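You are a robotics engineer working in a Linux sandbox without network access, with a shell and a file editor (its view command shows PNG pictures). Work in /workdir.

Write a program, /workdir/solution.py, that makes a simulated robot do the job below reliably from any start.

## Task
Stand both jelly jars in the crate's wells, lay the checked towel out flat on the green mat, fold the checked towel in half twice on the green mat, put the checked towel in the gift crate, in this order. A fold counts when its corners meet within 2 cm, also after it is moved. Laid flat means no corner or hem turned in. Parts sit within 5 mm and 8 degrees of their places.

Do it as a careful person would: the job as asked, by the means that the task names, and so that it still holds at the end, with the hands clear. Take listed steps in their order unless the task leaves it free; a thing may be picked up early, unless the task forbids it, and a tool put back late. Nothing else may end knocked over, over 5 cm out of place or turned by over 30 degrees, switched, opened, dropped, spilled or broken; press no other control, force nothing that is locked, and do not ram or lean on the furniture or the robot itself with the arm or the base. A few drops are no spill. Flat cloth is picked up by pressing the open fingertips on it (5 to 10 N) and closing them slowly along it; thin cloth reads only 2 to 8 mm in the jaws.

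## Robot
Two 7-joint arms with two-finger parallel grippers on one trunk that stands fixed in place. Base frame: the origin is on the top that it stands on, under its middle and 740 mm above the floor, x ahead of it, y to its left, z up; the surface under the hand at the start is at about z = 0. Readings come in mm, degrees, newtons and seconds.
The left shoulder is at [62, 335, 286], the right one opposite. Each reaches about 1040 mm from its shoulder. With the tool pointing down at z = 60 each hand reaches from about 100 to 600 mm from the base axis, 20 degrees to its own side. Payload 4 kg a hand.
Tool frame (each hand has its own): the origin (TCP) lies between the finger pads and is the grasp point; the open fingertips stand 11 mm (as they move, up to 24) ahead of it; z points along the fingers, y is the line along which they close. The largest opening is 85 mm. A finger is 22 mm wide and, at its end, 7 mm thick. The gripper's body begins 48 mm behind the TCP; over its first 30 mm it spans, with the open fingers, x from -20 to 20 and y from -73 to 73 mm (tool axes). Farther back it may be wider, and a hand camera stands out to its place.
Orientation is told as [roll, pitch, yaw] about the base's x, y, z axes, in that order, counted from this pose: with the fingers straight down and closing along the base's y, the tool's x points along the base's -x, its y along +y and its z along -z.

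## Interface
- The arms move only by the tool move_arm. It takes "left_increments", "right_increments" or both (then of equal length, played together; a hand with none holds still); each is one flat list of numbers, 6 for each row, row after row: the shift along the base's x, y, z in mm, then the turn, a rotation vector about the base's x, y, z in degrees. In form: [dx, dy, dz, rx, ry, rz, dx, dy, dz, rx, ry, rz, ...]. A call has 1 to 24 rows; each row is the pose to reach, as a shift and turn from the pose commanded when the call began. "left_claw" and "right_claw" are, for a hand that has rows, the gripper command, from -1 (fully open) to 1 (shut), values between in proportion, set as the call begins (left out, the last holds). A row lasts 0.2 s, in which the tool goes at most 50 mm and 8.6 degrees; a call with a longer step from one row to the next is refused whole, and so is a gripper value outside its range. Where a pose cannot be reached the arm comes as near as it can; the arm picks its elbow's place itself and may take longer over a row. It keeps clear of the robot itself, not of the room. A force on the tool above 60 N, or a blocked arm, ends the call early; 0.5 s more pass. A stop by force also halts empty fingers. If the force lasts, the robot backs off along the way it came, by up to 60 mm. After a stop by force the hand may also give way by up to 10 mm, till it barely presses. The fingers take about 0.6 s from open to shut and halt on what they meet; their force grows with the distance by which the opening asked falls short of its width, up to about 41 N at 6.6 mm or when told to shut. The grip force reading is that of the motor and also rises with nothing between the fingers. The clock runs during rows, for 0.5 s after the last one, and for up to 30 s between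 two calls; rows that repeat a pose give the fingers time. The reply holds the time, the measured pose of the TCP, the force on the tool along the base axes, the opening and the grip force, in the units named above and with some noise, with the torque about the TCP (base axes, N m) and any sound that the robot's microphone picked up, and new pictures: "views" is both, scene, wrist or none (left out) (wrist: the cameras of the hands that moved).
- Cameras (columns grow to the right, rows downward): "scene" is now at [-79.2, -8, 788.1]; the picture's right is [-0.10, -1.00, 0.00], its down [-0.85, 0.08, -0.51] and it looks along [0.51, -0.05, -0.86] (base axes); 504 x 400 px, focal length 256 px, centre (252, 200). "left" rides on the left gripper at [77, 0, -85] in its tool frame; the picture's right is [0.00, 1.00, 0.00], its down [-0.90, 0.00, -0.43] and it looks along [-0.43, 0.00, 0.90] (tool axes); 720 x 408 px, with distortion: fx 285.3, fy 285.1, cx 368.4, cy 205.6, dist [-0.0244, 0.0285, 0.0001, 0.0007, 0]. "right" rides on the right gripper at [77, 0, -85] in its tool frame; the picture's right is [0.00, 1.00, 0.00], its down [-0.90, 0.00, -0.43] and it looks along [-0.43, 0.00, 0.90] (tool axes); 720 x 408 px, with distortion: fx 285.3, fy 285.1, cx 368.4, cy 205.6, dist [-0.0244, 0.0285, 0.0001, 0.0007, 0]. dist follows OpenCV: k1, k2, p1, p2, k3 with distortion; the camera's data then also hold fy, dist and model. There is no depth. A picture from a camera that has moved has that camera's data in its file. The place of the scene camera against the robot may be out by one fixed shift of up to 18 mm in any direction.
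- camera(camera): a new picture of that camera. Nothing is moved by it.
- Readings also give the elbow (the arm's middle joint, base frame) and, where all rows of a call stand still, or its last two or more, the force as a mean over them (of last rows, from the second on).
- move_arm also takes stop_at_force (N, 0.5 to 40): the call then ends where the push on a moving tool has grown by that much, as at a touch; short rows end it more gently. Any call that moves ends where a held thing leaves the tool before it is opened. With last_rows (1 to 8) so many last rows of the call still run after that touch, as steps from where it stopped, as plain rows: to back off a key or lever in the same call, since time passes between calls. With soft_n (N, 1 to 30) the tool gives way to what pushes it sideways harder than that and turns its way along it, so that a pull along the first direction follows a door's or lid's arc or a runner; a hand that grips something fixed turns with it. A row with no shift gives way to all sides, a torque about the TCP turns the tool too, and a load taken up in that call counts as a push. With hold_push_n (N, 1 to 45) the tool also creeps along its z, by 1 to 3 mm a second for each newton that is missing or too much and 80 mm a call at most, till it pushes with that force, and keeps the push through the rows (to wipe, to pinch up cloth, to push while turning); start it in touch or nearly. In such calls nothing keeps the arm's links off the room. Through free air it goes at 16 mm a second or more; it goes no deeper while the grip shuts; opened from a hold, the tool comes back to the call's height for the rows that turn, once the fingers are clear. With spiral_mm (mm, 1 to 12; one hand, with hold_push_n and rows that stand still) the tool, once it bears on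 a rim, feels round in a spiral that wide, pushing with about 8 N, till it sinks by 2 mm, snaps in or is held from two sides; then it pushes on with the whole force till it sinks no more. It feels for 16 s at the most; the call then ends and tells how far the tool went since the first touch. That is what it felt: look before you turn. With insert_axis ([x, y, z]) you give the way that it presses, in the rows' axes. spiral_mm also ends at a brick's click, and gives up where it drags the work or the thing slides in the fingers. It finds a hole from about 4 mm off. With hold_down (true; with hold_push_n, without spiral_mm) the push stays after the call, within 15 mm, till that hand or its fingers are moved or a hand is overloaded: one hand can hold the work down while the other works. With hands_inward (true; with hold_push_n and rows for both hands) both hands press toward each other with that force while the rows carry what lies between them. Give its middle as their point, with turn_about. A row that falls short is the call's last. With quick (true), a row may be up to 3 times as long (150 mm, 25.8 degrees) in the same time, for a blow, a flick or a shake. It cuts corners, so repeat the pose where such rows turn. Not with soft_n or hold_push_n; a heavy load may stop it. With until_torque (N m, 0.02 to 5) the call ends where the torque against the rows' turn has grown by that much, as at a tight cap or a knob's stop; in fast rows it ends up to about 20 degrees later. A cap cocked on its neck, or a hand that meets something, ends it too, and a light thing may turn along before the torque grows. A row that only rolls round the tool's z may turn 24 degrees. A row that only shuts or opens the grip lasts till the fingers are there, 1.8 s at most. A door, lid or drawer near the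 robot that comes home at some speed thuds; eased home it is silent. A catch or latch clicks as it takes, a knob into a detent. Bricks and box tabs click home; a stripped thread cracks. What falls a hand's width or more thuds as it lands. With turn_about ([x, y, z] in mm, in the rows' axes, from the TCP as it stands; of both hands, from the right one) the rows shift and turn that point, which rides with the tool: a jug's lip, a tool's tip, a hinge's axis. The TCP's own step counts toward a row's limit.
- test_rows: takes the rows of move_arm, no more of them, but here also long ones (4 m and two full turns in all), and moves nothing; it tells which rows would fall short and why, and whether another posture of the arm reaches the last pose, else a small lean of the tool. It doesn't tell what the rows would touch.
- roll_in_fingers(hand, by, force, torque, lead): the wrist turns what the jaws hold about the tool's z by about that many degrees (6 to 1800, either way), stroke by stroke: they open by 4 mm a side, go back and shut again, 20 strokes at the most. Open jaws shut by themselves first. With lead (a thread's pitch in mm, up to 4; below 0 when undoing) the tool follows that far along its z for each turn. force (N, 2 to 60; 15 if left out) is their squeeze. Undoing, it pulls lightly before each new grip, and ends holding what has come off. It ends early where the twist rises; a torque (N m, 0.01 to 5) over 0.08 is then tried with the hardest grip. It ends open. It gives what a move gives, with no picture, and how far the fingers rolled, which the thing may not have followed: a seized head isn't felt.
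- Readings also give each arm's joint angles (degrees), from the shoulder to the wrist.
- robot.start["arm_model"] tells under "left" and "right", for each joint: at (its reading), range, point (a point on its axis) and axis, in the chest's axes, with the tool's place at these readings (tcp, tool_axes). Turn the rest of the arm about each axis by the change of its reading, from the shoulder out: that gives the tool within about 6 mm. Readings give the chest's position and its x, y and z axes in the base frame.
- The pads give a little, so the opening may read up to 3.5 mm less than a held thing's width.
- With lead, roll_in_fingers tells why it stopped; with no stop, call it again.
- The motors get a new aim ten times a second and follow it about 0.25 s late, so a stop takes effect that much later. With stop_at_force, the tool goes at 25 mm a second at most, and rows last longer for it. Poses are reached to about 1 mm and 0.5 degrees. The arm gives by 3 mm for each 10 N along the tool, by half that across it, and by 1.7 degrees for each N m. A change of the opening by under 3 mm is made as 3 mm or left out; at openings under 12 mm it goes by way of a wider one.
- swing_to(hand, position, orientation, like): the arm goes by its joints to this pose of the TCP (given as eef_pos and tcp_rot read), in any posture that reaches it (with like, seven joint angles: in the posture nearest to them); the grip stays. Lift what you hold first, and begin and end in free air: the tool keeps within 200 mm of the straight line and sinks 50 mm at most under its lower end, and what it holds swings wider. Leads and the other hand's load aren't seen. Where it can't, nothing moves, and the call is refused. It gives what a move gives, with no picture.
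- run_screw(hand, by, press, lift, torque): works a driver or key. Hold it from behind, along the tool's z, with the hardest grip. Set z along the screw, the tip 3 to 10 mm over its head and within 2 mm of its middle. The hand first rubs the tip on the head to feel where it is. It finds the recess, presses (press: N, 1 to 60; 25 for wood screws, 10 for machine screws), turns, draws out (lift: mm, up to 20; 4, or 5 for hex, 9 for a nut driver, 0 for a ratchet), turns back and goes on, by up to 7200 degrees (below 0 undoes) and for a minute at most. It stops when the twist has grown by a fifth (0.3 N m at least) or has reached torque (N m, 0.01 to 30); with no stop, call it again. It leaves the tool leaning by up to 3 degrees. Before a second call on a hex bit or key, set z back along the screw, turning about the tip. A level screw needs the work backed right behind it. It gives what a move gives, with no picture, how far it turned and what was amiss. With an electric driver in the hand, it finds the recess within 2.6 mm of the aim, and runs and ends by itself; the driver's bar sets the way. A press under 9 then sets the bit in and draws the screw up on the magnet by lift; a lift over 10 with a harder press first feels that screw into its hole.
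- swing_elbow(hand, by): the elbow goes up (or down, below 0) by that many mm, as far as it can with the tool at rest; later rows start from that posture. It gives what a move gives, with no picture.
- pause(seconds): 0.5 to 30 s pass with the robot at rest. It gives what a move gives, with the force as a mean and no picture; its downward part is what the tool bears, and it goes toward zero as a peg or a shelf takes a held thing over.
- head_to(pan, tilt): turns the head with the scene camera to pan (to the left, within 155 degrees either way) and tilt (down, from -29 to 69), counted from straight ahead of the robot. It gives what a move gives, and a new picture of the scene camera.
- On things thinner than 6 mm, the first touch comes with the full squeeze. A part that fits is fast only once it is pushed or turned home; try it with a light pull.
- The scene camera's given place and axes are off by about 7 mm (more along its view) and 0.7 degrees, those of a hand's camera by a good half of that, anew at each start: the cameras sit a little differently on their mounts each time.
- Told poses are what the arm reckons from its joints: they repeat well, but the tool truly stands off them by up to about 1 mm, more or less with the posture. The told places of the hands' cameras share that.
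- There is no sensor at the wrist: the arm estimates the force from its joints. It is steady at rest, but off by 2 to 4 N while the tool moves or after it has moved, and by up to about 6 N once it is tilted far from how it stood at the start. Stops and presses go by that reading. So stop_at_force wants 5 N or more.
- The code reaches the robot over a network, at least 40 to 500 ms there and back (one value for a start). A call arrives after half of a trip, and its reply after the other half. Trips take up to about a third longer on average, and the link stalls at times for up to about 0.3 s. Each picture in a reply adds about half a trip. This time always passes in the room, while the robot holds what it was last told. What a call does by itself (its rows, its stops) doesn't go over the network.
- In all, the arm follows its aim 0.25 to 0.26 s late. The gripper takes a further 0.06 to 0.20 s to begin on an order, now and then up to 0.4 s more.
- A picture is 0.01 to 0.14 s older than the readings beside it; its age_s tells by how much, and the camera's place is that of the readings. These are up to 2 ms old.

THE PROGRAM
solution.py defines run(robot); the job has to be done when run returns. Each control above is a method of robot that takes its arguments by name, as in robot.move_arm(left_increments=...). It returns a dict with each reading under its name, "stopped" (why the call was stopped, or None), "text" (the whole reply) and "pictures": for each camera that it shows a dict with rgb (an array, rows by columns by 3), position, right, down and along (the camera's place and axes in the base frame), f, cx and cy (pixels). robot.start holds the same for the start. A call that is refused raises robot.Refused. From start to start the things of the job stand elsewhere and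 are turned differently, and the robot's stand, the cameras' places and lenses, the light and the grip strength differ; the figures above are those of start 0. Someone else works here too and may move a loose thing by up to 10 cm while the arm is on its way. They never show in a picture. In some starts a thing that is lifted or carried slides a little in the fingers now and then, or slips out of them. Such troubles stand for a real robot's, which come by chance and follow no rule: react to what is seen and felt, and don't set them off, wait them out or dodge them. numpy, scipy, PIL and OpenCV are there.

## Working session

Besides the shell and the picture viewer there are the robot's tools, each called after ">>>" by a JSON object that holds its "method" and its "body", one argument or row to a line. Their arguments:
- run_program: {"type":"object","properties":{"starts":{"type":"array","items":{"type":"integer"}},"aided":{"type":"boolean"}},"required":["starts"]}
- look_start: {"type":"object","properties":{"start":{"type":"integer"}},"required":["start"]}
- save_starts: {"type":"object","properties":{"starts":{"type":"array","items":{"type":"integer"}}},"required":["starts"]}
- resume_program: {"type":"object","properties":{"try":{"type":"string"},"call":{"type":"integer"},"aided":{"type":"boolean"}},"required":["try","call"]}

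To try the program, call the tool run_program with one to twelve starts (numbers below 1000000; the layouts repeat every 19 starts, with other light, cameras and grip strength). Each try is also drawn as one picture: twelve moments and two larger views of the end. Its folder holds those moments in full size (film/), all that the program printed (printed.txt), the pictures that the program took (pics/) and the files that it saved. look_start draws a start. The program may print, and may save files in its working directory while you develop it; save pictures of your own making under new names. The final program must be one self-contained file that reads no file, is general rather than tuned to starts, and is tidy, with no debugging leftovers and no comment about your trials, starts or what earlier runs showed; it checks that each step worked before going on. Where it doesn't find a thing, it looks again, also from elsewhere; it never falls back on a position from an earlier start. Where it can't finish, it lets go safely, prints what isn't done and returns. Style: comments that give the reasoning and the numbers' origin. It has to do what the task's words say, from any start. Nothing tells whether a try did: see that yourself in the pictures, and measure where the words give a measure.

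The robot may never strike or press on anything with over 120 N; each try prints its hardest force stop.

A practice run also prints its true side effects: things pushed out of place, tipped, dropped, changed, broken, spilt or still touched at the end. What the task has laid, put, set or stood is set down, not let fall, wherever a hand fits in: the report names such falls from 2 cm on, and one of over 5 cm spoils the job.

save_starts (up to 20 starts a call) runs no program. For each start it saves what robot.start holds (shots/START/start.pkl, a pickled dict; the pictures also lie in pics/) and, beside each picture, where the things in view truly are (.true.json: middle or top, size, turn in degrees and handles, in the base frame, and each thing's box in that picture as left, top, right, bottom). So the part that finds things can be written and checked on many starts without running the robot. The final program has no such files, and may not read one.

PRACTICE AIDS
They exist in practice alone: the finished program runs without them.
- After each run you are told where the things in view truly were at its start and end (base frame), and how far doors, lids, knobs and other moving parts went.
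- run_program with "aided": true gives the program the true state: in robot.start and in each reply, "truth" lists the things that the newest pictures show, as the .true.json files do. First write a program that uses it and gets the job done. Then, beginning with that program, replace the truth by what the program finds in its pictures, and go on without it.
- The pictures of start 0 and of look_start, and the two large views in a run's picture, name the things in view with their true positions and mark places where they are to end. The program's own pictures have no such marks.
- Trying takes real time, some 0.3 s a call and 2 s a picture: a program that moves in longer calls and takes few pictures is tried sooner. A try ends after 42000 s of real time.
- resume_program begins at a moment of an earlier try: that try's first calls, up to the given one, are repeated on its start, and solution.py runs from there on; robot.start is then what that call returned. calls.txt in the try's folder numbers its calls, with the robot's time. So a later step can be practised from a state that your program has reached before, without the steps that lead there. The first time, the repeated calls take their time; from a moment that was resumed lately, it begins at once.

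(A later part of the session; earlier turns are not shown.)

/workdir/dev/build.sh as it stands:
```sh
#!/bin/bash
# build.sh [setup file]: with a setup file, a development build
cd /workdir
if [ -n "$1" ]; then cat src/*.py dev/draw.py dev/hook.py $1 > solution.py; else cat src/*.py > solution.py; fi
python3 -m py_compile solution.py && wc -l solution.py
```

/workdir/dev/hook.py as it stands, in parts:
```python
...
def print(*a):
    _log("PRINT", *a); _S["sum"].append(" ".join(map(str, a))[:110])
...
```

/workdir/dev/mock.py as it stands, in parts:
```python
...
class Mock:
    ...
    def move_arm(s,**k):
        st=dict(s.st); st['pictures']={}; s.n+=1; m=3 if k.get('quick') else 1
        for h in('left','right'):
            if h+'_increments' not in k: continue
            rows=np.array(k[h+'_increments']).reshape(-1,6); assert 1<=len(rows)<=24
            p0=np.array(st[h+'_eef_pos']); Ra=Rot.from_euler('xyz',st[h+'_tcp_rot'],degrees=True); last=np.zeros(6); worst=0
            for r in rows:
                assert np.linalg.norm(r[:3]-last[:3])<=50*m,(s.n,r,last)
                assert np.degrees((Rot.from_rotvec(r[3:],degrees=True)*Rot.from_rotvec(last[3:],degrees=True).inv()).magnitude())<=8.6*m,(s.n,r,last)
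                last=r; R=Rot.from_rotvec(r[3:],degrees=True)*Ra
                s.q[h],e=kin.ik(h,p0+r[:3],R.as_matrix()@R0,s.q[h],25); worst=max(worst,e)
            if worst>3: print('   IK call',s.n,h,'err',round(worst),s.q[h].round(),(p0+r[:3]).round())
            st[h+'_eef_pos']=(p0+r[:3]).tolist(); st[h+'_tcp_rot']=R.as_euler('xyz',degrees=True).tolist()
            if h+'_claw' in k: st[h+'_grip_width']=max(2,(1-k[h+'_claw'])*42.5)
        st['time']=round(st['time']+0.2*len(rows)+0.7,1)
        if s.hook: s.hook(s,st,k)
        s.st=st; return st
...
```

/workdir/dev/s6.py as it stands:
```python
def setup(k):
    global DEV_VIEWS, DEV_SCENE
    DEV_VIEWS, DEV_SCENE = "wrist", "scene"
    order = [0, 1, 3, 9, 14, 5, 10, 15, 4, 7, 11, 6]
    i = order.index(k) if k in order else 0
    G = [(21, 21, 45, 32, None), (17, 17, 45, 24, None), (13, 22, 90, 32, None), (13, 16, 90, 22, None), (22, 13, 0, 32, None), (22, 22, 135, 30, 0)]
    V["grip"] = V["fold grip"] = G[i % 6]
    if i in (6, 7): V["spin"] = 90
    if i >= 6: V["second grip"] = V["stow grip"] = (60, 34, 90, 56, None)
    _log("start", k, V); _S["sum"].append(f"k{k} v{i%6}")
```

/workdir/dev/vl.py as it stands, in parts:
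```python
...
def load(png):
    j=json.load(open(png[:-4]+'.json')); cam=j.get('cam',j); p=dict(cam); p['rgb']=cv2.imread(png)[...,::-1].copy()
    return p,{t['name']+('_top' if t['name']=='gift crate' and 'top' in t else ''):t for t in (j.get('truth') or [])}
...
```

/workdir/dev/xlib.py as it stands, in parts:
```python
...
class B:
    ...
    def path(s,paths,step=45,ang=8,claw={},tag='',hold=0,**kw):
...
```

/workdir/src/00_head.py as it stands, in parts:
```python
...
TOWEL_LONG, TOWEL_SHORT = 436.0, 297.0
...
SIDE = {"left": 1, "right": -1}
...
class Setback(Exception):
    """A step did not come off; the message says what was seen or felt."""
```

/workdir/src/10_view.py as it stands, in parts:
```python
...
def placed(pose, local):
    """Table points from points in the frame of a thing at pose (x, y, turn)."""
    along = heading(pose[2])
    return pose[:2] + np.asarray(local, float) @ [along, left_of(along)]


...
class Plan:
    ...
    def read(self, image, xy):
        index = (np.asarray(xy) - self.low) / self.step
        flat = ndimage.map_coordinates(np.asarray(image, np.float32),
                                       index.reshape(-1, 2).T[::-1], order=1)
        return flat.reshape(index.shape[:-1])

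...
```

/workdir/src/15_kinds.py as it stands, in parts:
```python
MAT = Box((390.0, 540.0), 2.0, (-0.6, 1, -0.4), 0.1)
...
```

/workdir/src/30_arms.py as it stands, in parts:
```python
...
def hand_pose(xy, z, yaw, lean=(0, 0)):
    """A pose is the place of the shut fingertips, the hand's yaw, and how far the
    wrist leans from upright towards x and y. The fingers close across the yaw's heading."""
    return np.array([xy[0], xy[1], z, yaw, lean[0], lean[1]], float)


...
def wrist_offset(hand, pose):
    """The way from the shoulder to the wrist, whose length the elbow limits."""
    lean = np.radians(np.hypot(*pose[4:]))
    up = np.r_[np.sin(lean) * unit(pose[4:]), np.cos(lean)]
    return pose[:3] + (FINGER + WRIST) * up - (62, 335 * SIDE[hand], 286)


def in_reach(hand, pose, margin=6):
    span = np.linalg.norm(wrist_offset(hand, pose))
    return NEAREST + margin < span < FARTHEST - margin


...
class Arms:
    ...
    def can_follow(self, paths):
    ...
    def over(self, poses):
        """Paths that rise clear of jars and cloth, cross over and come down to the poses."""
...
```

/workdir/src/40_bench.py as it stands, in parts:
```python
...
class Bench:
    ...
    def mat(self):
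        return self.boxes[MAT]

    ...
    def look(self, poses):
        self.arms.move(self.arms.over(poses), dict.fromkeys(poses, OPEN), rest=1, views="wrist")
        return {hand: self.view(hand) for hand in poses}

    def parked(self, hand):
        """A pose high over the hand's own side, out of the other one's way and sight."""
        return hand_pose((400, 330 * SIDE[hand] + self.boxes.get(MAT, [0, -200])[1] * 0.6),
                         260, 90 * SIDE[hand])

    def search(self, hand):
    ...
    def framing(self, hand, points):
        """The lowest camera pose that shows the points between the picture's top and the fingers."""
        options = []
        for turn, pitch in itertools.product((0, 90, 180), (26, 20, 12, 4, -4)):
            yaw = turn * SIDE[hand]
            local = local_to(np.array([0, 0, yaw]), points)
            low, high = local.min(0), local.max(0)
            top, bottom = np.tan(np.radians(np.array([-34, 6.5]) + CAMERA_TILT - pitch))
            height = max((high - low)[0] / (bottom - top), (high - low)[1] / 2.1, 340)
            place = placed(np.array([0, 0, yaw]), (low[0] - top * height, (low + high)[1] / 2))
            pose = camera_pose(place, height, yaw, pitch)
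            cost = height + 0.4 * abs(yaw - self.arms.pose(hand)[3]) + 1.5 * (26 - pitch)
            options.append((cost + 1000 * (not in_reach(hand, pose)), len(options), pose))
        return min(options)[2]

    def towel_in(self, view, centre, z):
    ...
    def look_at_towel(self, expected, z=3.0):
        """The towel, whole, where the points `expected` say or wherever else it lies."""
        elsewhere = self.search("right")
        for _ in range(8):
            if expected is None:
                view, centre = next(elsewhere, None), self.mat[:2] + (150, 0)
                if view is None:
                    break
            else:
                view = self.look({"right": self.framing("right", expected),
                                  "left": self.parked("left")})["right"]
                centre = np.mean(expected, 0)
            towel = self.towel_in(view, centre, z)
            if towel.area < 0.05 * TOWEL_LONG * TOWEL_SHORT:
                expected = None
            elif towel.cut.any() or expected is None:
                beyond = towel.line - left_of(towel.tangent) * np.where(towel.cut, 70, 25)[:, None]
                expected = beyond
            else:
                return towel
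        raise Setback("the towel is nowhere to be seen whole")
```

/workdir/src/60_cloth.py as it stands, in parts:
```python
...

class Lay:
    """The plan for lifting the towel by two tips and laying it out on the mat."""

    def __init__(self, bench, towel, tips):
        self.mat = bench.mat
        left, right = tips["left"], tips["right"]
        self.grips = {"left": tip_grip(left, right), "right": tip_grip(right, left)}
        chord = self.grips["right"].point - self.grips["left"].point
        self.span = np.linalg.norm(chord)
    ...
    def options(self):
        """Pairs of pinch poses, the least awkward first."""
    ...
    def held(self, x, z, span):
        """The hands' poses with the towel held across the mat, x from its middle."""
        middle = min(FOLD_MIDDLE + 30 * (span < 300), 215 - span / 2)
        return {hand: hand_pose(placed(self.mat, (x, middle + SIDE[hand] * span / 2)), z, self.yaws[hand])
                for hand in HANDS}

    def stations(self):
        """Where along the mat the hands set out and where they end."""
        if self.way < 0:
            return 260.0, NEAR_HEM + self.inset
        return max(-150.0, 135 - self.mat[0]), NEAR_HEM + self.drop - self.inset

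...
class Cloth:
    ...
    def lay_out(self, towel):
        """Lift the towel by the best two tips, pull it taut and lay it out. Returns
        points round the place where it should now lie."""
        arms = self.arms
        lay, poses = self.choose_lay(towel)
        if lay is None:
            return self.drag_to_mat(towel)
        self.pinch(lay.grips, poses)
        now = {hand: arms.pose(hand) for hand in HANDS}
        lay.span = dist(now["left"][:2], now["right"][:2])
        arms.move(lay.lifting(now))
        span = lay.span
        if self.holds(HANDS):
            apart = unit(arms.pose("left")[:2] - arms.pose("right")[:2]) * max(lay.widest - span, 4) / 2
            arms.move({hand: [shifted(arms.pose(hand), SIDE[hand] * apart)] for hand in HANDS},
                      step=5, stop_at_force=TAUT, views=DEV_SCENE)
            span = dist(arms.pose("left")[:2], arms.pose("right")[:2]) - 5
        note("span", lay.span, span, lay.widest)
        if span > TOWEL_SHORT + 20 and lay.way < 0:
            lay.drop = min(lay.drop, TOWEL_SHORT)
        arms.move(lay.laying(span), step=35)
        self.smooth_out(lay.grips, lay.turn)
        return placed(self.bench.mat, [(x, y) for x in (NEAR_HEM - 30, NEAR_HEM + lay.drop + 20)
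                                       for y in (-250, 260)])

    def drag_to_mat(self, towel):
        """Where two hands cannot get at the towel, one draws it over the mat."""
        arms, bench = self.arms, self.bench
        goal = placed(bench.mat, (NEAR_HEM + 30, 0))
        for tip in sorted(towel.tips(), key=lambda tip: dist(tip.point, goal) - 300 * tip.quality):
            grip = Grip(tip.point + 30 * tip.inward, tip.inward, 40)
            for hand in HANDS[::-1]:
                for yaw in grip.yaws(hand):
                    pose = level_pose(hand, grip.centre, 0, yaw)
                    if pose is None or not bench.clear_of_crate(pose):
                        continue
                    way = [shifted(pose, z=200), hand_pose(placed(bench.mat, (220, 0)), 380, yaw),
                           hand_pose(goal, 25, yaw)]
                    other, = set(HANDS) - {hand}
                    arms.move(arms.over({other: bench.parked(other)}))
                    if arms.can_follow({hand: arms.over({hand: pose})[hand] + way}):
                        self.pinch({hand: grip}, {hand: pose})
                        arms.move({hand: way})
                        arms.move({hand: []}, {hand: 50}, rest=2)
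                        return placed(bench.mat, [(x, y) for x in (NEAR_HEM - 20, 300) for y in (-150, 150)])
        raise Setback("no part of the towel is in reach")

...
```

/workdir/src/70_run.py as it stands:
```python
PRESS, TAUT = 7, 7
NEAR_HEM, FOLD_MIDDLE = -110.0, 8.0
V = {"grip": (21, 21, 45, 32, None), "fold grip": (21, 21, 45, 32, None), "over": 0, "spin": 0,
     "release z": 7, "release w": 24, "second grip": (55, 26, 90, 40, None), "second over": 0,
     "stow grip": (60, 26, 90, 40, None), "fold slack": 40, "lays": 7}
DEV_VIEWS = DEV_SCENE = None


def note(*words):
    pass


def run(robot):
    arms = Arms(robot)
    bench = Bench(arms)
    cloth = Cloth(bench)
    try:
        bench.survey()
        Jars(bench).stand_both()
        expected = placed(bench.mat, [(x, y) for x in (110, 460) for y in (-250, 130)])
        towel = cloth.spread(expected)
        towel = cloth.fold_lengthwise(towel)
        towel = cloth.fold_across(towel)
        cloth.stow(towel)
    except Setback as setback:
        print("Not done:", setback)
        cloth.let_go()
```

```bash
cd /workdir && cat > dev/mock2.py <<'E'
import sys; sys.path.insert(0,'/workdir/dev'); from mock import *
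import cv2
def rot(a): a=np.radians(a); return np.array([[np.cos(a),-np.sin(a)],[np.sin(a),np.cos(a)]])
class Mock2(Mock):
    def __init__(s,k,script):
        super().__init__(k); T=s.start['truth']
        s.M=np.array([t for t in T if 'mat' in t['name']][0]['top'][:2]); s.C=s.M+[18,405]
        s.J=[np.array([*t['centre'][:2],82.]) for t in T if 'jar' in t['name']]; s.held=None
        s.heap=np.array([t for t in T if 'towel' in t['name']][0]['corners'])[:,:2]; s.script=script; s.stage=0; s.cloth=False
        s.hook=Mock2.after
    def towel(s,P):
        if s.stage==0:
            m=np.array([cv2.pointPolygonTest(s.heap.astype(np.float32),(0,0),False)]); img=np.zeros((400,400),np.uint8)
            cv2.fillPoly(img,[((s.heap+[0,800])/3).astype(np.int32)],1); i=np.clip(((P+[0,800])/3).astype(int),0,399)
            return img[i[...,1],i[...,0]]>0,P@rot(33)
        c,a,size=s.script[min(s.stage,len(s.script))-1]; L=(P-s.M-c)@rot(a)+np.array(size)/2
        return ((L>0)&(L<size)).all(-1),L
    def render(s,st,h):
        p=dict(s.start['pictures'][h])
        if h=='scene': return p
        R=Rot.from_euler('xyz',st[h+'_tcp_rot'],degrees=True).as_matrix()@R0
        p['position']=np.array(st[h+'_eef_pos'])+R@[77,0,-85]
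        for k,v in(('right',[0,1,0]),('down',[-.9026,0,-.4305]),('along',[-.4305,0,.9026])): p[k]=R@v
        p['dist']=[0]*5; u,v=np.meshgrid(np.arange(720),np.arange(408))
        ray=((u-p['cx'])/p['f'])[...,None]*p['right']+((v-p['cy'])/p['fy'])[...,None]*p['down']+p['along']
        at=lambda z:p['position'][:2]+ray[...,:2]*((z-p['position'][2])/np.minimum(ray[...,2:],-.01))
        im=np.zeros((408,720,3))+130
        im[(np.abs(at(2)-s.M)<[195,270]).all(-1)]=(100,135,85)
        im[(np.abs(at(40)-s.C)<[173.5,104]).all(-1)]=(220,160,95)
        m,L=s.towel(at(3)); d=((L-22.7)%36<18).sum(-1)
        im[m]=np.array([(245,230,200),(245,190,140),(240,140,50)])[d[m]]
        for j in s.J:
            r=np.linalg.norm(at(j[2])-j[:2],axis=-1); im[r<25.5]=(200,150,50); im[r<21]=(245,240,230)
        p['rgb']=cv2.GaussianBlur(im,(0,0),.7).astype(np.uint8); return p
    def after(s,st,k):
        for h in('left','right'):
            if h+'_increments' not in k: continue
            P=np.array(st[h+'_eef_pos'])
            if k.get(h+'_claw')==1:
                near=[j for j in s.J if np.linalg.norm(j[:2]-P[:2])<10]
                if near: s.held=near[0]; st[h+'_grip_width']=55.7
                else: s.cloth=True
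            elif h+'_claw' in k:
                if s.held is not None: s.held[2]=87; s.held=None
                if s.cloth: s.cloth=False; s.stage+=1
            if h=='left' and s.held is not None: s.held[:]=P+[0,0,18]
        if k.get('views') in('wrist','both'): st['pictures']={h:s.render(st,h) for h in('left','right') if h+'_increments' in k}
    def camera(s,camera):
        st=dict(s.st); st['pictures']={camera:s.render(st,camera)}; return st
    def test_rows(s,**k):
        for h in('left','right'):
            if h+'_increments' not in k: continue
            rows=np.array(k[h+'_increments']).reshape(-1,6); assert len(rows)<=24
        return {'text':'every row is in reach'}
if __name__=='__main__':
    for k in map(int,sys.argv[1:]):
        m=load(); F=(297,436)
        r=Mock2(k,[((110,20),85,F),((30,0),16,F),((60,10),-3,F),((40,10),2,F),((115,10),1,(148,436)),((115,118),1,(148,218)),((-16,405),90,(148,218))])
        r.script[2]=((60,10),-3,F); del r.script[2]
        m.run(r); print(os.getcwd())
E
python3 dev/mock2.py 0 2>&1 | tail -30
```

```text
   IK call 76 left err 129 [175. -64.  97. 129.  83.  57.  -6.] [210.  -5.  30.]
   IK call 77 left err 125 [175. -64.  97. 132.  84.  57.  -8.] [195.   9.  30.]
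   IK call 78 left err 114 [175. -49.  98. 130.  71.  45.   4.] [195.   9.  83.]
   IK call 79 left err 123 [140. -32.  90. 102.  33.  80.  33.] [400. 198. 283.]
   IK call 80 left err 83 [175. -63.  95. 108.  71.  70.  22.] [345. -17.  93.]
   IK call 81 left err 86 [175. -71.  98. 111.  80.  70.  17.] [345. -17.  30.]
   IK call 82 left err 89 [175. -73.  98. 108.  80.  70.  19.] [359. -31.  30.]
   IK call 83 left err 92 [175. -73.  98. 108.  80.  70.  19.] [359. -31.  30.]
   IK call 84 left err 93 [175. -70.  98. 107.  77.  70.  20.] [359. -31.  51.]
   IK call 85 left err 102 [175. -53.  88.  57.  59.  94.  62.] [545. -29. 335.]
   IK call 86 left err 100 [175. -53.  88.  58.  59. 101.  68.] [545.  26. 335.]
   IK call 87 left err 141 [175. -62.  96. 128.  82.  57.  -5.] [209.  -5.  30.]
   IK call 88 left err 130 [175. -64.  97. 129.  83.  57.  -5.] [209.  -5.  30.]
   IK call 89 left err 125 [175. -64.  97. 132.  84.  57.  -7.] [195.   9.  30.]
   IK call 90 left err 115 [175. -58.  90. 130.  75.  57.  -1.] [195.   9.  83.]
   IK call 91 left err 119 [140. -30.  93. 102.  30.  78.  36.] [400. 198. 283.]
   IK call 92 left err 78 [175. -72.  86. 108.  77.  81.  20.] [348. -17.  93.]
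   IK call 93 left err 87 [175. -80.  90. 110.  85.  81.  17.] [348. -17.  30.]
   IK call 94 left err 92 [175. -81.  90. 107.  85.  81.  19.] [362. -31.  30.]
   IK call 95 left err 94 [175. -81.  90. 107.  85.  81.  19.] [362. -31.  30.]
   IK call 96 left err 95 [175. -78.  89. 106.  83.  81.  19.] [362. -31.  51.]
   IK call 97 left err 137 [175. -38.  97.  58.  49.  76.  63.] [ 539. -102.  437.]
   IK call 98 left err 111 [174. -39.  94.  60.  49.  91.  74.] [539.  17. 437.]
   IK call 100 left err 143 [175. -61.  97. 128.  82.  56.  -5.] [209.  -5.  30.]
   IK call 101 left err 130 [175. -63.  98. 129.  83.  56.  -4.] [209.  -5.  30.]
   IK call 102 left err 123 [175. -63.  97. 132.  83.  56.  -7.] [194.   9.  30.]
   IK call 103 left err 116 [175. -57.  91. 130.  74.  56.   1.] [194.   9.  83.]
   IK call 104 left err 122 [140. -27.  96. 102.  28.  76.  39.] [400. 198. 283.]
k0 v0 | 0.17 | 0.99 | 0.99 | 0.99 | 0.49 | 0.25 | Not done: the towel is nowhere to be seen whole | sim 253s wall 19s
/tmp/tmpwuc4c61h
```

```bash
cd /workdir && sed -i "s/s.q\[h\],e=kin.ik(h,p0+r\[:3\],R.as_matrix()@R0,s.q\[h\],25); worst=max(worst,e)/pass/" dev/mock.py && D=$(python3 dev/mock2.py 0 | tail -1) && grep -v "^ *open\|pinch\|smooth" $D/log.txt | sed 's/F\[[^]]*\]//g; s/  */ /g' | cut -c1-260 | head -90
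```

```text
start 0 {'grip': (21, 21, 45, 32, None), 'fold grip': (21, 21, 45, 32, None), 'over': 0, 'spin': 0, 'release z': 7, 'release w': 24, 'second grip': (55, 26, 90, 40, None), 'second over': 0, 'stow grip': (60, 26, 90, 40, None), 'fold slack': 40, 'lays': 7}
1 <module>.survey t 0.0 {'camera': 'scene'} 
2 survey.look t 2.5 {'left_claw': -1.0, 'right_claw': -1.0} l:[441.4 300. 325.8 0. 15. -0. ] w85.0 r:[ 399.1 -280. 339.6 0. 25. 0. ] w85.0
3 survey.look t 8.0 {'left_claw': -1.0, 'right_claw': -1.0} l:[399.3 202.7 269.7 159.2 -5.3 -0. ] w85.0 r:[ 394.4 -280. 271.2 -159.2 -4.2 -0. ] w85.0
4 survey.look t 9.7 {'left_claw': -1.0, 'right_claw': -1.0} l:[393.8 190. 262.3 180. -8. 0. ] w85.0 r:[ 393.8 -280. 262.3 -180. -8. -0. ] w85.0
5 take_stock.look t 13.4 {'left_claw': -1.0, 'right_claw': -1.0} l:[400.1 245. 298.4 180. -12. 0. ] w85.0 r:[ 400. -462. 260. -90. -0. -0.] w85.0
6 search.look t 17.3 {'left_claw': -1.0, 'right_claw': -1.0} l:[330. 337.1 310.3 90. 0. 10. ] w85.0 r:[ 400. -462. 260. -90. -0. -0.] w85.0
7 stand_both.pick t 21.0 {'left_claw': -1.0} l:[569. 264.2 160. 172.1 -0. -0. ] w85.0
8 stand_both.pick t 22.3 {'left_claw': -1.0} l:[569. 264. 86. 172. -0. -0.] w85.0
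9 stand_both.pick t 23.4 {'stop_at_force': 12} l:[569. 264. 41. 172. -0. -0.] w85.0
10 stand_both.pick t 24.9 {'left_claw': 1.0} l:[569. 264. 41. 172. -0. -0.] w55.7
11 stand_both.seat t 26.0 l:[569. 264. 95. 172. -0. -0.] w55.7
12 stand_both.seat t 27.7 l:[439. 118. 95. 180. -0. -0.] w55.7
13 stand_both.seat t 28.8 l:[439. 118. 93. 180. -0. -0.] w55.7
NOTE seat 0 crate [303. 185. -0.] held [0.2 0. ]
14 stand_both.seat t 31.1 {'stop_at_force': 8} l:[439.5 117.9 38. 180. -0. -0. ] w55.7
15 stand_both.seat t 32.4 {'left_claw': -0.79} l:[439.5 117.9 38. 180. -0. -0. ] w76.0
16 stand_both.seat t 33.7 l:[439.5 117.9 140. 180. -0. -0. ] w76.0
17 take_stock.look t 36.0 {'left_claw': -1.0, 'right_claw': -1.0} l:[400.1 244.9 298.4 180. -12. 0. ] w85.0 r:[ 400. -462. 260. -90. -0. -0.] w85.0
18 stand_both.pick t 38.3 {'left_claw': -1.0} l:[441. 357. 160. 183.3 -0. -0. ] w85.0
19 stand_both.pick t 39.6 {'left_claw': -1.0} l:[441. 357.2 86. 183.4 -0. -0. ] w85.0
20 stand_both.pick t 40.7 {'stop_at_force': 12} l:[441. 357. 41. 183.3 -0. -0. ] w85.0
21 stand_both.pick t 42.2 {'left_claw': 1.0} l:[441. 357. 41. 183.3 -0. -0. ] w55.7
22 stand_both.seat t 43.3 l:[441. 357. 95. 183.3 -0. -0. ] w55.7
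23 stand_both.seat t 44.6 l:[439.1 252. 95. 180. -0. -0. ] w55.7
24 stand_both.seat t 45.7 l:[439.1 252. 93. 180. -0. -0. ] w55.7
NOTE seat 1 crate [303.1 185.1 0. ] held [0.2 0. ]
25 stand_both.seat t 48.0 {'stop_at_force': 8} l:[439.6 252.1 38. 180. -0. -0. ] w55.7
26 stand_both.seat t 49.3 {'left_claw': -0.79} l:[439.6 252.1 38. 180. -0. -0. ] w76.0
27 stand_both.seat t 50.6 l:[439.6 252.1 140. 180. -0. -0. ] w76.0
28 take_stock.look t 52.7 {'left_claw': -1.0, 'right_claw': -1.0} l:[400.2 245.1 298.4 180. -12. 0. ] w85.0 r:[ 400. -462. 260. -90. -0. -0.] w85.0
29 look_at_towel.look t 57.0 {'right_claw': -1.0, 'left_claw': -1.0} l:[400. 198. 260. 90. -0. -0.] w85.0 r:[ 419.5 -279.8 311.1 -180. -26. 0. ] w85.0
TOWEL 29 area 0.17 open 0.19 top 73.0 own [[684, -408, 25], [593, -399, 1], [488, -209, 1], [617, -369, 46]] d03 80 d12 217 d01 95 d23 210 dmax 280
NOTE quad [[683.0, -409.0], [751.0, -289.0], [486.0, -206.0], [456.0, -280.0]] sides [137.5 277.6 80.3 260.7] lacking [ 2.1 86. 2.8 1.8] area 0.171
30 test every row is in reach
NOTE option 130 [ 683.1 -406.4] 0.0 [ 457.8 -279.6] 0.0 turn -56 way -1 drop 400.0 {'left': array([ 486.2, -269.9, 0. , 109. , -2.9, 8.5]), 'right': array([ 665.7, -381.9, 0. , -144.5, -0. , -0. ])} True
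36 spread.lay_out t 69.6 l:[544.9 -91.4 415. 53.5 -13.9 12.2] w2 r:[ 545. -272.2 415. -200. -0. -0. ] w2
37 spread.lay_out t 75.1 {'stop_at_force': 7} l:[544.9 26.6 415. 53.5 -13.9 12.2] w2 r:[ 545.1 -390.3 415. -200. -0. -0. ] w2
38 spread.lay_out t 77.0 {'stop_at_force': 7} l:[544.8 56.2 415. 53.5 -13.9 12.2] w2 r:[ 545.1 -419.8 415. -200. -0. -0. ] w2
NOTE span 180.79991169595556 470.99999999999835 476.0
39 spread.lay_out t 81.5 l:[203.5 -5. 7. 53.5 -0. -0. ] w2 r:[ 203.8 -476. 9.8 -200. 14.1 -5.1] w2
43 look_at_towel.look t 88.7 {'right_claw': -1.0, 'left_claw': -1.0} l:[400. 198. 260. 90. -0. -0.] w85.0 r:[ 169. -214.9 307.4 -180. -26. -0. ] w85.0
44 look_at_towel.look t 93.2 {'right_claw': -1.0, 'left_claw': -1.0} l:[400. 198. 260. 90. -0. -0.] w85.0 r:[ 360.4 -369.8 362.4 -90. 0. -26. ] w85.0
TOWEL 44 area 0.99 open 0.19 top 73.0 own [[684, -408, 25], [593, -399, 1], [488, -209, 1], [617, -369, 46]] d03 80 d12 217 d01 95 d23 210 dmax 280
NOTE quad [[165.0, -329.0], [599.0, -367.0], [625.0, -71.0], [191.0, -34.0]] sides [436. 297.2 436.1 296.6] lacking [2.3 3.2 2.2 3.1] area 0.993
45 test every row is in reach
NOTE option 1123 [ 599.4 -367.5] 1.0 [624.8 -70.9] 1.0 turn 5 way 1 drop 436.0 {'left': array([602.2, -90.2, 0. , 130.5, -0. , 0. ]), 'right': array([ 580.3, -344.6, 0. , -140.2, -0. , -0. ])} True
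51 spread.lay_out t 106.2 l:[134.9 -65.8 451. 135.5 -0. -0. ] w2 r:[ 135. -298.3 451. -135.3 -0. -0. ] w2
52 spread.lay_out t 107.3 {'stop_at_force': 7} l:[134.9 -56.1 451. 135.5 -0. -0. ] w2 r:[ 135. -308. 451. -135.3 -0. -0. ] w2
NOTE span 232.54566508710428 246.83043695089617 251.83043695089628
53 spread.lay_out t 112.2 l:[578.7 -58.4 7. 135.5 -0. -0. ] w2 r:[ 578.8 -305.2 7. -135.3 -0. -0. ] w2
57 look_at_towel.look t 120.2 {'right_claw': -1.0, 'left_claw': -1.0} l:[400. 198. 260. 90. -0. -0.] w85.0 r:[ 187.5 -214.9 482.8 -180. -26. -0. ] w85.0
TOWEL 57 area 0.99 open 0.19 top 73.0 own [[684, -408, 25], [593, -399, 1], [488, -209, 1], [617, -369, 46]] d03 80 d12 217 d01 95 d23 210 dmax 280
NOTE quad [[232.0, -471.0], [518.0, -389.0], [397.0, 30.0], [112.0, -51.0]] sides [297. 436. 296.7 436.1] lacking [2.6 3. 3. 2.4] area 0.992
58 test every row is in reach
NOTE option 728 [ 232. -470.8] 1.0 [113.7 -53. ] 0.0 turn -15 way -1 drop 297.0 {'left': array([140.1, -67.3, 0. , 61.5, 0. , 0. ]), 'right': array([ 246.4, -444.7, 0. , -28.9, 9.6, -5.3])} True
65 spread.lay_out t 135.9 l:[544.9 -28.4 312. 46.3 -0.8 0.6] w2 r:[ 545.1 -395.2 312. -44.1 -0. -0. ] w2
66 spread.lay_out t 138.8 {'stop_at_force': 7} l:[544.9 26.2 312. 46.3 -0.8 0.6] w2 r:[ 545.1 -449.8 312. -44.1 -0. -0. ] w2
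NOTE span 366.77695413325586 470.9999999999997 476.0
67 spread.lay_out t 142.7 l:[208.9 -5. 7. 46.3 -0. -0. ] w2 r:[ 209.1 -476. 9.5 -44.1 9.3 -9. ] w2
71 look_at_towel.look t 150.3 {'right_claw': -1.0, 'left_claw': -1.0} l:[400. 198. 260. 90. -0. -0.] w85.0 r:[ 467.9 -214.9 307.4 0. 26. 0. ] w85.0
TOWEL 71 area 0.99 open 0.19 top 73.0 own [[684, -408, 25], [593, -399, 1], [488, -209, 1], [617, -369, 46]] d03 80 d12 217 d01 95 d23 210 dmax 280
NOTE quad [[185.0, -433.0], [481.0, -423.0], [466.0, 13.0], [169.0, 2.0]] sides [296.4 436.6 297.1 435.5] lacking [2.9 3.6 3.2 1.8] area 0.992
72 test every row is in reach
NOTE option 724 [ 183.8 -433.1] 1.0 [169.5 0.3] 0.0 turn -1 way -1 drop 297.0 {'left': array([191.9, -19.6, 0. , 48.5, 0. , 0. ]), 'right': array([ 204.6, -411.4, 0. , -43.8, 15.1, -14.5])} True
78 spread.lay_out t 162.1 l:[544.9 -28.3 312. 47.1 -0.8 0.6] w2 r:[ 545.1 -395.4 312. -45.2 0. 0. ] w2
79 spread.lay_out t 165.0 {'stop_at_force': 7} l:[544.9 26.2 312. 47.1 -0.8 0.6] w2 r:[ 545.1 -449.8 312. -45.2 -0. -0. ] w2
NOTE span 367.1264703450314 470.99999999999966 476.0
80 spread.lay_out t 168.9 l:[209.5 -5. 7. 47.1 -0. -0. ] w2 r:[ 209.8 -476. 9.5 -45.2 9.2 -9.2] w2
84 look_at_towel.look t 176.5 {'right_claw': -1.0, 'left_claw': -1.0} l:[400. 198. 260. 90. -0. -0.] w85.0 r:[ 467.9 -214.9 307.4 0. 26. 0. ] w85.0
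TOWEL 84 area 0.49 open 0.19 top 73.0 own [[684, -408, 25], [593, -399, 1], [488, -209, 1], [617, -369, 46]] d03 80 d12 217 d01 95 d23 210 dmax 280
NOTE quad [[329.0, -429.0], [478.0, -427.0], [470.0, 9.0], [322.0, 6.0]] sides [148.6 436.2 147.7 435.1] lacking [3.6 2.7 2.8 2.1] area 0.493
85 test every row is in reach
NOTE option 721 [ 328.5 -428.7] 1.0 [323.2 4. ] 0.0 turn 0 way -1 drop 297.0 {'left': array([344.9, -16.7, 0. , 46.4, 0. , 0. ]), 'right': array([ 349.5, -407.7, 0. , -45. , 0. , -0. ])} True
91 spread.lay_out t 188.1 l:[544.9 -28.9 312. 46.2 -0.8 0.6] w2 r:[ 545.1 -394.8 312. -45.2 -0. -0. ] w2
92 spread.lay_out t 191.2 {'stop_at_force': 7} l:[544.9 26.2 312. 46.2 -0.8 0.6] w2 r:[ 545.1 -449.8 312. -45.2 -0. -0. ] w2
NOTE span 365.877159248594 470.9999999999998 476.0
93 spread.lay_out t 195.1 l:[209.1 -5. 7. 46.2 -0. -0. ] w2 r:[ 209.4 -476. 9.5 -45.2 9.2 -9.2] w2
97 look_at_towel.look t 202.7 {'right_claw': -1.0, 'left_claw': -1.0} l:[400. 198. 260. 90. -0. -0.] w85.0 r:[ 467.9 -214.9 307.4 0. 26. 0. ] w85.0
TOWEL 97 area 0.25 open 0.19 top 73.0 own [[684, -408, 25], [593, -399, 1], [488, -209, 1], [617, -369, 46]] d03 80 d12 217 d01 95 d23 210 dmax 280
NOTE quad [[328.0, -213.0], [477.0, -209.0], [472.0, 8.0], [325.0, 5.0]] sides [148.9 217.2 147.3 218.5] lacking [2.6 2.4 2.4 2.8] area 0.246
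98 test every row is in reach
NOTE option 557 [ 327.2 -212.4] 1.0 [326.9 3.8] 0.0 turn 1 way -1 drop 400.0 {'left': array([348.2, -17.3, 0. , 45.3, 0. , 0. ]), 'right': array([ 348.2, -191.4, 0. , -45. , 0. , -0. ])} True
104 spread.lay_out t 214.7 l:[ 544.9 -107.4 415. 46.4 -14.7 13.5] w2 r:[ 545. -256.2 415. -43.9 -0. -0. ] w2
105 spread.lay_out t 220.2 {'stop_at_force': 7} l:[544.9 11.5 415. 46.4 -14.7 13.5] w2 r:[ 545.1 -375.2 415. -43.9 -0. -0. ] w2
106 spread.lay_out t 222.7 {'stop_at_force': 7} l:[544.8 56.2 415. 46.4 -14.7 13.5] w2 r:[ 545.1 -419.8 415. -43.9 -0. -0. ] w2
NOTE span 148.7770618384549 470.9999999999978 476.0
107 spread.lay_out t 227.2 l:[208.8 -5. 7. 46.4 0. -0. ] w2 r:[ 209.1 -476. 9.5 -43.9 9.4 -9. ] w2
111 look_at_towel.look t 234.8 {'right_claw': -1.0, 'left_claw': -1.0} l:[400. 198. 260. 90. -0. -0.] w85.0 r:[ 467.9 -214.9 307.4 0. 26. -0. ] w85.0
112 search.look t 239.1 {'right_claw': -1.0, 'left_claw': -1.0} l:[400. 198. 260. 90. -0. -0.] w85.0 r:[ 330. -337.1 310.3 -90. 0. -10. ] w85.0
```

```bash
cd /workdir && python3 - <<'E'
p='src/40_bench.py'; s=open(p).read()
s=s.replace('''        return hand_pose((400, 330 * SIDE[hand] + self.boxes.get(MAT, [0, -200])[1] * 0.6),
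                         260, 90 * SIDE[hand])
''','''        y = self.mat[1] + 130 if MAT in self.boxes else 0
        return hand_pose((420, y + 290 * SIDE[hand]), 260, 90 * SIDE[hand])
''')
s=s.replace('''            options.append((cost + 1000 * (not in_reach(hand, pose)), len(options), pose))
        return min(options)[2]
''','''            cramped = wrist_offset(hand, pose)[0] < 80 or not in_reach(hand, pose)
            options.append((cost + 1000 * cramped, len(options), pose))
        for _, _, pose in sorted(options):
            if self.arms.can_follow(self.arms.over({hand: pose})):
                return pose
        raise Setback("no camera can be brought over the towel")
''')
s=s.replace('''                view = self.look({"right": self.framing("right", expected),
                                  "left": self.parked("left")})["right"]
''','''                view = self.look({"right": self.framing("right", expected),
                                  "left": self.parked("left")})["right"]
''')
s=s.replace('''            if self.arms.can_follow(self.arms.over({hand: pose})):''','''            if self.arms.can_follow(self.arms.over({hand: pose, "left": self.parked("left")})):''')
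open(p,'w').write(s)
p='src/60_cloth.py'; s=open(p).read()
s=s.replace("NEAR_HEM + self.inset","near_hem(self.mat) + self.inset").replace("NEAR_HEM + self.drop","near_hem(self.mat) + self.drop")
s=s.replace('''        return placed(self.bench.mat, [(x, y) for x in (NEAR_HEM - 30, NEAR_HEM + lay.drop + 20)
                                       for y in (-250, 260)])''','''        near = near_hem(lay.mat)
        return placed(lay.mat, [(x, y) for x in (near - 35, near + lay.drop + 20) for y in (-250, 260)])''')
s=s.replace("(NEAR_HEM + 30, 0)","(-60, 0)").replace("for x in (NEAR_HEM - 20, 300)","for x in (-110, 340)")
s=s.replace("if span > TOWEL_SHORT + 20 and lay.way < 0:","if span > TOWEL_SHORT + 20:")
s=s.replace('''class Lay:''','''def near_hem(mat):
    """Where the near hem is to lie along the mat: far enough out for the right hand
    to work beside its own arm's foot, near enough for the far hem to be on the mat."""
    return max(-125.0, 122 - mat[0])


class Lay:''')
open(p,'w').write(s)
p='src/70_run.py'; s=open(p).read()
s=s.replace("NEAR_HEM, FOLD_MIDDLE = -110.0, 8.0","FOLD_MIDDLE = 8.0"); open(p,'w').write(s)
p='dev/mock2.py'; s=open(p).read()
s=s.replace("return ((L>0)&(L<size)).all(-1),L","return ((L>0)&(L<size)).all(-1),np.minimum(L,size-L)").replace("((40,10),2,F),((115,10),1,(148,436)),((115,118),1,(148,218))","((24,10),2,F),((98,10),1,(148,436)),((98,118),1,(148,218))")
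open(p,'w').write(s)
E
dev/build.sh dev/s6.py; for k in 0 14 10; do python3 dev/mock2.py $k > /tmp/o.txt; head -3 /tmp/o.txt; D=$(tail -1 /tmp/o.txt); grep -v "^ *open\|smooth\|test every" $D/log.txt | sed 's/F\[[^]]*\]//g; s/  */ /g' | cut -c1-220 | awk '/TOWEL/{n++} n>=4' | grep -v "pinch.*hold_push" | head -36; done
```

```text
1423 solution.py
k0 v0 | 0.17 | 0.99 | 0.99 | 0.99 | 0.48 | 0.24 | Not done: the crate is out of reach | sim 200s wall 11s
/tmp/tmpnxm_cnse
TOWEL 77 area 0.99 open 0.19 top 73.0 own [[684, -408, 25], [593, -399, 1], [488, -209, 1], [617, -369, 46]] d03 80 d12 217 d01 95 d23 210 dmax 280
NOTE quad [[169.0, -433.0], [465.0, -423.0], [450.0, 13.0], [153.0, 2.0]] sides [296.6 436.5 297. 435.5] lacking [2.7 2.6 3.2 2.4] area 0.992
79 turn_over.pinch t 155.4 {'left_claw': 0.25, 'right_claw': 0.25} l:[174.6 -18.1 70. 47.1 -0. -0. ] w32.0 r:[ 189. -411.4 70. -43. 17.6 -16.4] w32.0
80 turn_over.pinch t 156.5 {'left_claw': 0.25, 'right_claw': 0.25} l:[174.6 -18.1 7. 47.1 -0. -0. ] w32.0 r:[ 189. -411.4 11.5 -43. 17.6 -16.4] w32.0
83 turn_over.pinch t 161.0 l:[186.4 -29. 28. 47.1 -0. -0. ] w2 r:[ 199.9 -399.7 28. -43. 17.6 -16.4] w2
84 fold_lengthwise.turn_over t 164.1 l:[418.6 -20.2 9. 47.1 -0. -0. ] w2 r:[ 431.8 -391.7 9. -43. -0. -0. ] w2
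85 fold_lengthwise.turn_over t 165.2 {'left_claw': 0.44, 'right_claw': 0.44} l:[418.6 -20.2 9. 47.1 -0. -0. ] w24.0 r:[ 431.8 -391.7 9. -43. -0. -0. ] w24.0
86 fold_lengthwise.turn_over t 167.5 l:[478.5 -18. 60. 47.1 -0. -0. ] w24.0 r:[ 491.7 -389.6 60. -43. -0. -0. ] w24.0
88 look_at_towel.look t 170.8 {'right_claw': -1.0, 'left_claw': -1.0} l:[420. 200. 260. 90. -0. -0.] w85.0 r:[ 540.8 -207.3 209.2 0. 26. -0. ] w85.0
TOWEL 88 area 0.48 open 0.19 top 73.0 own [[684, -408, 25], [593, -399, 1], [488, -209, 1], [617, -369, 46]] d03 80 d12 217 d01 95 d23 210 dmax 280
NOTE quad [[315.0, -428.0], [461.0, -426.0], [453.0, 7.0], [307.0, 6.0]] sides [146.6 433.2 146.7 433.3] lacking [2.3 2.4 2.6 3.1] area 0.97
89 fold_across t 172.1 l:[420. 200. 260. 90. -0. -0.] w85.0
91 turn_over.pinch t 177.6 {'right_claw': 0.06} r:[ 416.6 -385. 145.5 -164.6 2.1 0. ] w40.0
92 turn_over.pinch t 179.1 {'right_claw': 0.06} r:[ 405.8 -400.5 70. -178.9 0. 0. ] w40.0
93 turn_over.pinch t 180.2 {'right_claw': 0.06} r:[ 405.8 -400.5 7. -178.9 -0. -0. ] w40.0
96 turn_over.pinch t 184.7 r:[ 405.5 -380.5 28. -178.9 -0. -0. ] w2
97 fold_across.turn_over t 188.6 r:[ 398.9 -39.6 9. -178.9 -0. -0. ] w2
98 fold_across.turn_over t 189.7 {'right_claw': 0.44} r:[ 398.9 -39.6 9. -178.9 -0. -0. ] w24.0
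99 fold_across.turn_over t 192.0 r:[ 397.8 20.4 60. -178.9 -0. -0. ] w24.0
101 look_at_towel.look t 194.5 {'right_claw': -1.0, 'left_claw': -1.0} l:[420. 200. 260. 90. -0. -0.] w85.0 r:[ 263.1 -101.8 212.2 -180. -20. -0. ] w85.0
TOWEL 101 area 0.24 open 0.19 top 73.0 own [[684, -408, 25], [593, -399, 1], [488, -209, 1], [617, -369, 46]] d03 80 d12 217 d01 95 d23 210 dmax 280
NOTE quad [[311.0, -210.0], [457.0, -208.0], [452.0, 7.0], [307.0, 4.0]] sides [145.9 214.9 145.9 214.3] lacking [3.1 2.3 2.7 2.5] area 0.953
102 stow.look t 198.6 {'left_claw': -1.0, 'right_claw': -1.0} l:[391.4 195.1 262.3 180. -8. 0. ] w85.0 r:[ 420. -380. 260. -90. -0. -0.] w85.0
PRINT Not done: the crate is out of reach
103 let_go t 199.5 l:[391.4 195.1 262.3 180. -8. 0. ] w85.0 r:[ 420. -380. 260. -90. -0. -0.] w85.0
k14 v4 | 0.09 | 0.99 | 0.99 | 0.99 | Not done: the fold is out of reach | sim 143s wall 8s
/tmp/tmpj5ng_slo
TOWEL 72 area 0.99 open 0.21 top 58.0 own [[688, -391, 6], [610, -407, 1], [472, -226, 1], [613, -372, 38]] d03 84 d12 228 d01 80 d23 206 dmax 272
NOTE quad [[118.0, -483.0], [415.0, -473.0], [400.0, -37.0], [104.0, -48.0]] sides [297.2 436.2 296.3 435.7] lacking [4.1 2.2 1.9 3. ] area 0.992
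PRINT Not done: the fold is out of reach
73 let_go t 143.4 l:[420. 150. 260. 90. -0. -0.] w85.0 r:[ 445.7 -264.9 507.6 -180. 4. 0. ] w85.0
k10 v0 | 0.09 | 0.99 | 0.99 | 0.99 | 0.49 | 0.24 | Not done: the crate is out of reach | sim 193s wall 11s
/tmp/tmp6f7rw5k5
TOWEL 78 area 0.99 open 0.23 top 57.0 own [[683, -474, 15], [629, -474, 19], [497, -275, 1], [633, -388, 48]] d03 105 d12 239 d01 54 d23 183 dmax 273
NOTE quad [[168.0, -533.0], [465.0, -523.0], [450.0, -87.0], [153.0, -97.0]] sides [297.3 436.2 297.1 436.8] lacking [3.3 2. 2.8 1.7] area 0.995
80 turn_over.pinch t 153.1 {'left_claw': 0.25, 'right_claw': 0.25} l:[ 174.8 -116.9 70. 46.9 -0. -0. ] w32.0 r:[ 188.2 -511.4 70. -43.1 8. -7.5] w32.0
81 turn_over.pinch t 154.2 {'left_claw': 0.25, 'right_claw': 0.25} l:[ 174.8 -116.9 7. 46.9 -0. -0. ] w32.0 r:[ 188.2 -511.4 9.1 -43.1 8. -7.5] w32.0
84 turn_over.pinch t 158.7 l:[ 186.5 -127.8 28. 46.9 -0. -0. ] w2 r:[ 199.1 -499.7 28. -43.1 8. -7.5] w2
85 fold_lengthwise.turn_over t 162.2 l:[ 418.8 -120.4 9. 136.9 -0. -0. ] w2 r:[ 431.7 -491.8 9. -133.1 -0. -0. ] w2
86 fold_lengthwise.turn_over t 163.3 {'left_claw': 0.44, 'right_claw': 0.44} l:[ 418.8 -120.4 9. 136.9 -0. -0. ] w24.0 r:[ 431.7 -491.8 9. -133.1 -0. -0. ] w24.0
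87 fold_lengthwise.turn_over t 165.6 l:[459.8 -76.6 60. 136.9 -0. -0. ] w24.0 r:[ 475.5 -532.8 60. -133.1 -0. -0. ] w24.0
89 look_at_towel.look t 168.7 {'right_claw': -1.0, 'left_claw': -1.0} l:[420. 100.1 260. 90. -0. -0. ] w85.0 r:[ 301.1 -307.6 218.4 -180. -12. -0. ] w85.0
TOWEL 89 area 0.49 open 0.23 top 57.0 own [[683, -474, 15], [629, -474, 19], [497, -275, 1], [633, -388, 48]] d03 105 d12 239 d01 54 d23 183 dmax 273
NOTE quad [[313.0, -528.0], [460.0, -526.0], [452.0, -92.0], [305.0, -94.0]] sides [147.6 434. 147.3 433.7] lacking [3.2 2.3 2.5 2.5] area 0.977
90 fold_across t 170.0 l:[420. 100.1 260. 90. -0. -0. ] w85.0
92 turn_over.pinch t 172.3 {'right_claw': -0.32} r:[ 399.7 -492.5 70. -179. -0. -0. ] w56.0
93 turn_over.pinch t 173.4 {'right_claw': -0.32} r:[ 399.7 -492.5 7. -179. -0. -0. ] w56.0
96 turn_over.pinch t 178.1 r:[ 399.2 -464.5 28. -179. -0. -0. ] w2
97 fold_across.turn_over t 182.0 r:[ 393.3 -154.9 9. -179. -0. -0. ] w2
98 fold_across.turn_over t 183.1 {'right_claw': 0.44} r:[ 393.3 -154.9 9. -179. -0. -0. ] w24.0
99 fold_across.turn_over t 185.4 r:[ 392.1 -95. 60. -179. -0. -0. ] w24.0
101 look_at_towel.look t 187.9 {'right_claw': -1.0, 'left_claw': -1.0} l:[420. 100.1 260. 90. -0. -0. ] w85.0 r:[ 262.2 -201.3 212.2 -180. -20. -0. ] w85.0
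TOWEL 101 area 0.24 open 0.23 top 57.0 own [[683, -474, 15], [629, -474, 19], [497, -275, 1], [633, -388, 48]] d03 105 d12 239 d01 54 d23 183 dmax 273
NOTE quad [[310.0, -311.0], [456.0, -308.0], [453.0, -93.0], [307.0, -95.0]] sides [146.3 214.4 145.5 215.1] lacking [3.1 2.2 1.5 2.2] area 0.954
102 stow.look t 192.0 {'left_claw': -1.0, 'right_claw': -1.0} l:[391.5 95.1 262.3 180. -8. 0. ] w85.0 r:[ 420. -479.9 260. -90. -0. -0. ] w85.0
PRINT Not done: the crate is out of reach
103 let_go t 192.9 l:[391.5 95.1 262.3 180. -8. 0. ] w85.0 r:[ 420. -479.9 260. -90. -0. -0. ] w85.0
```

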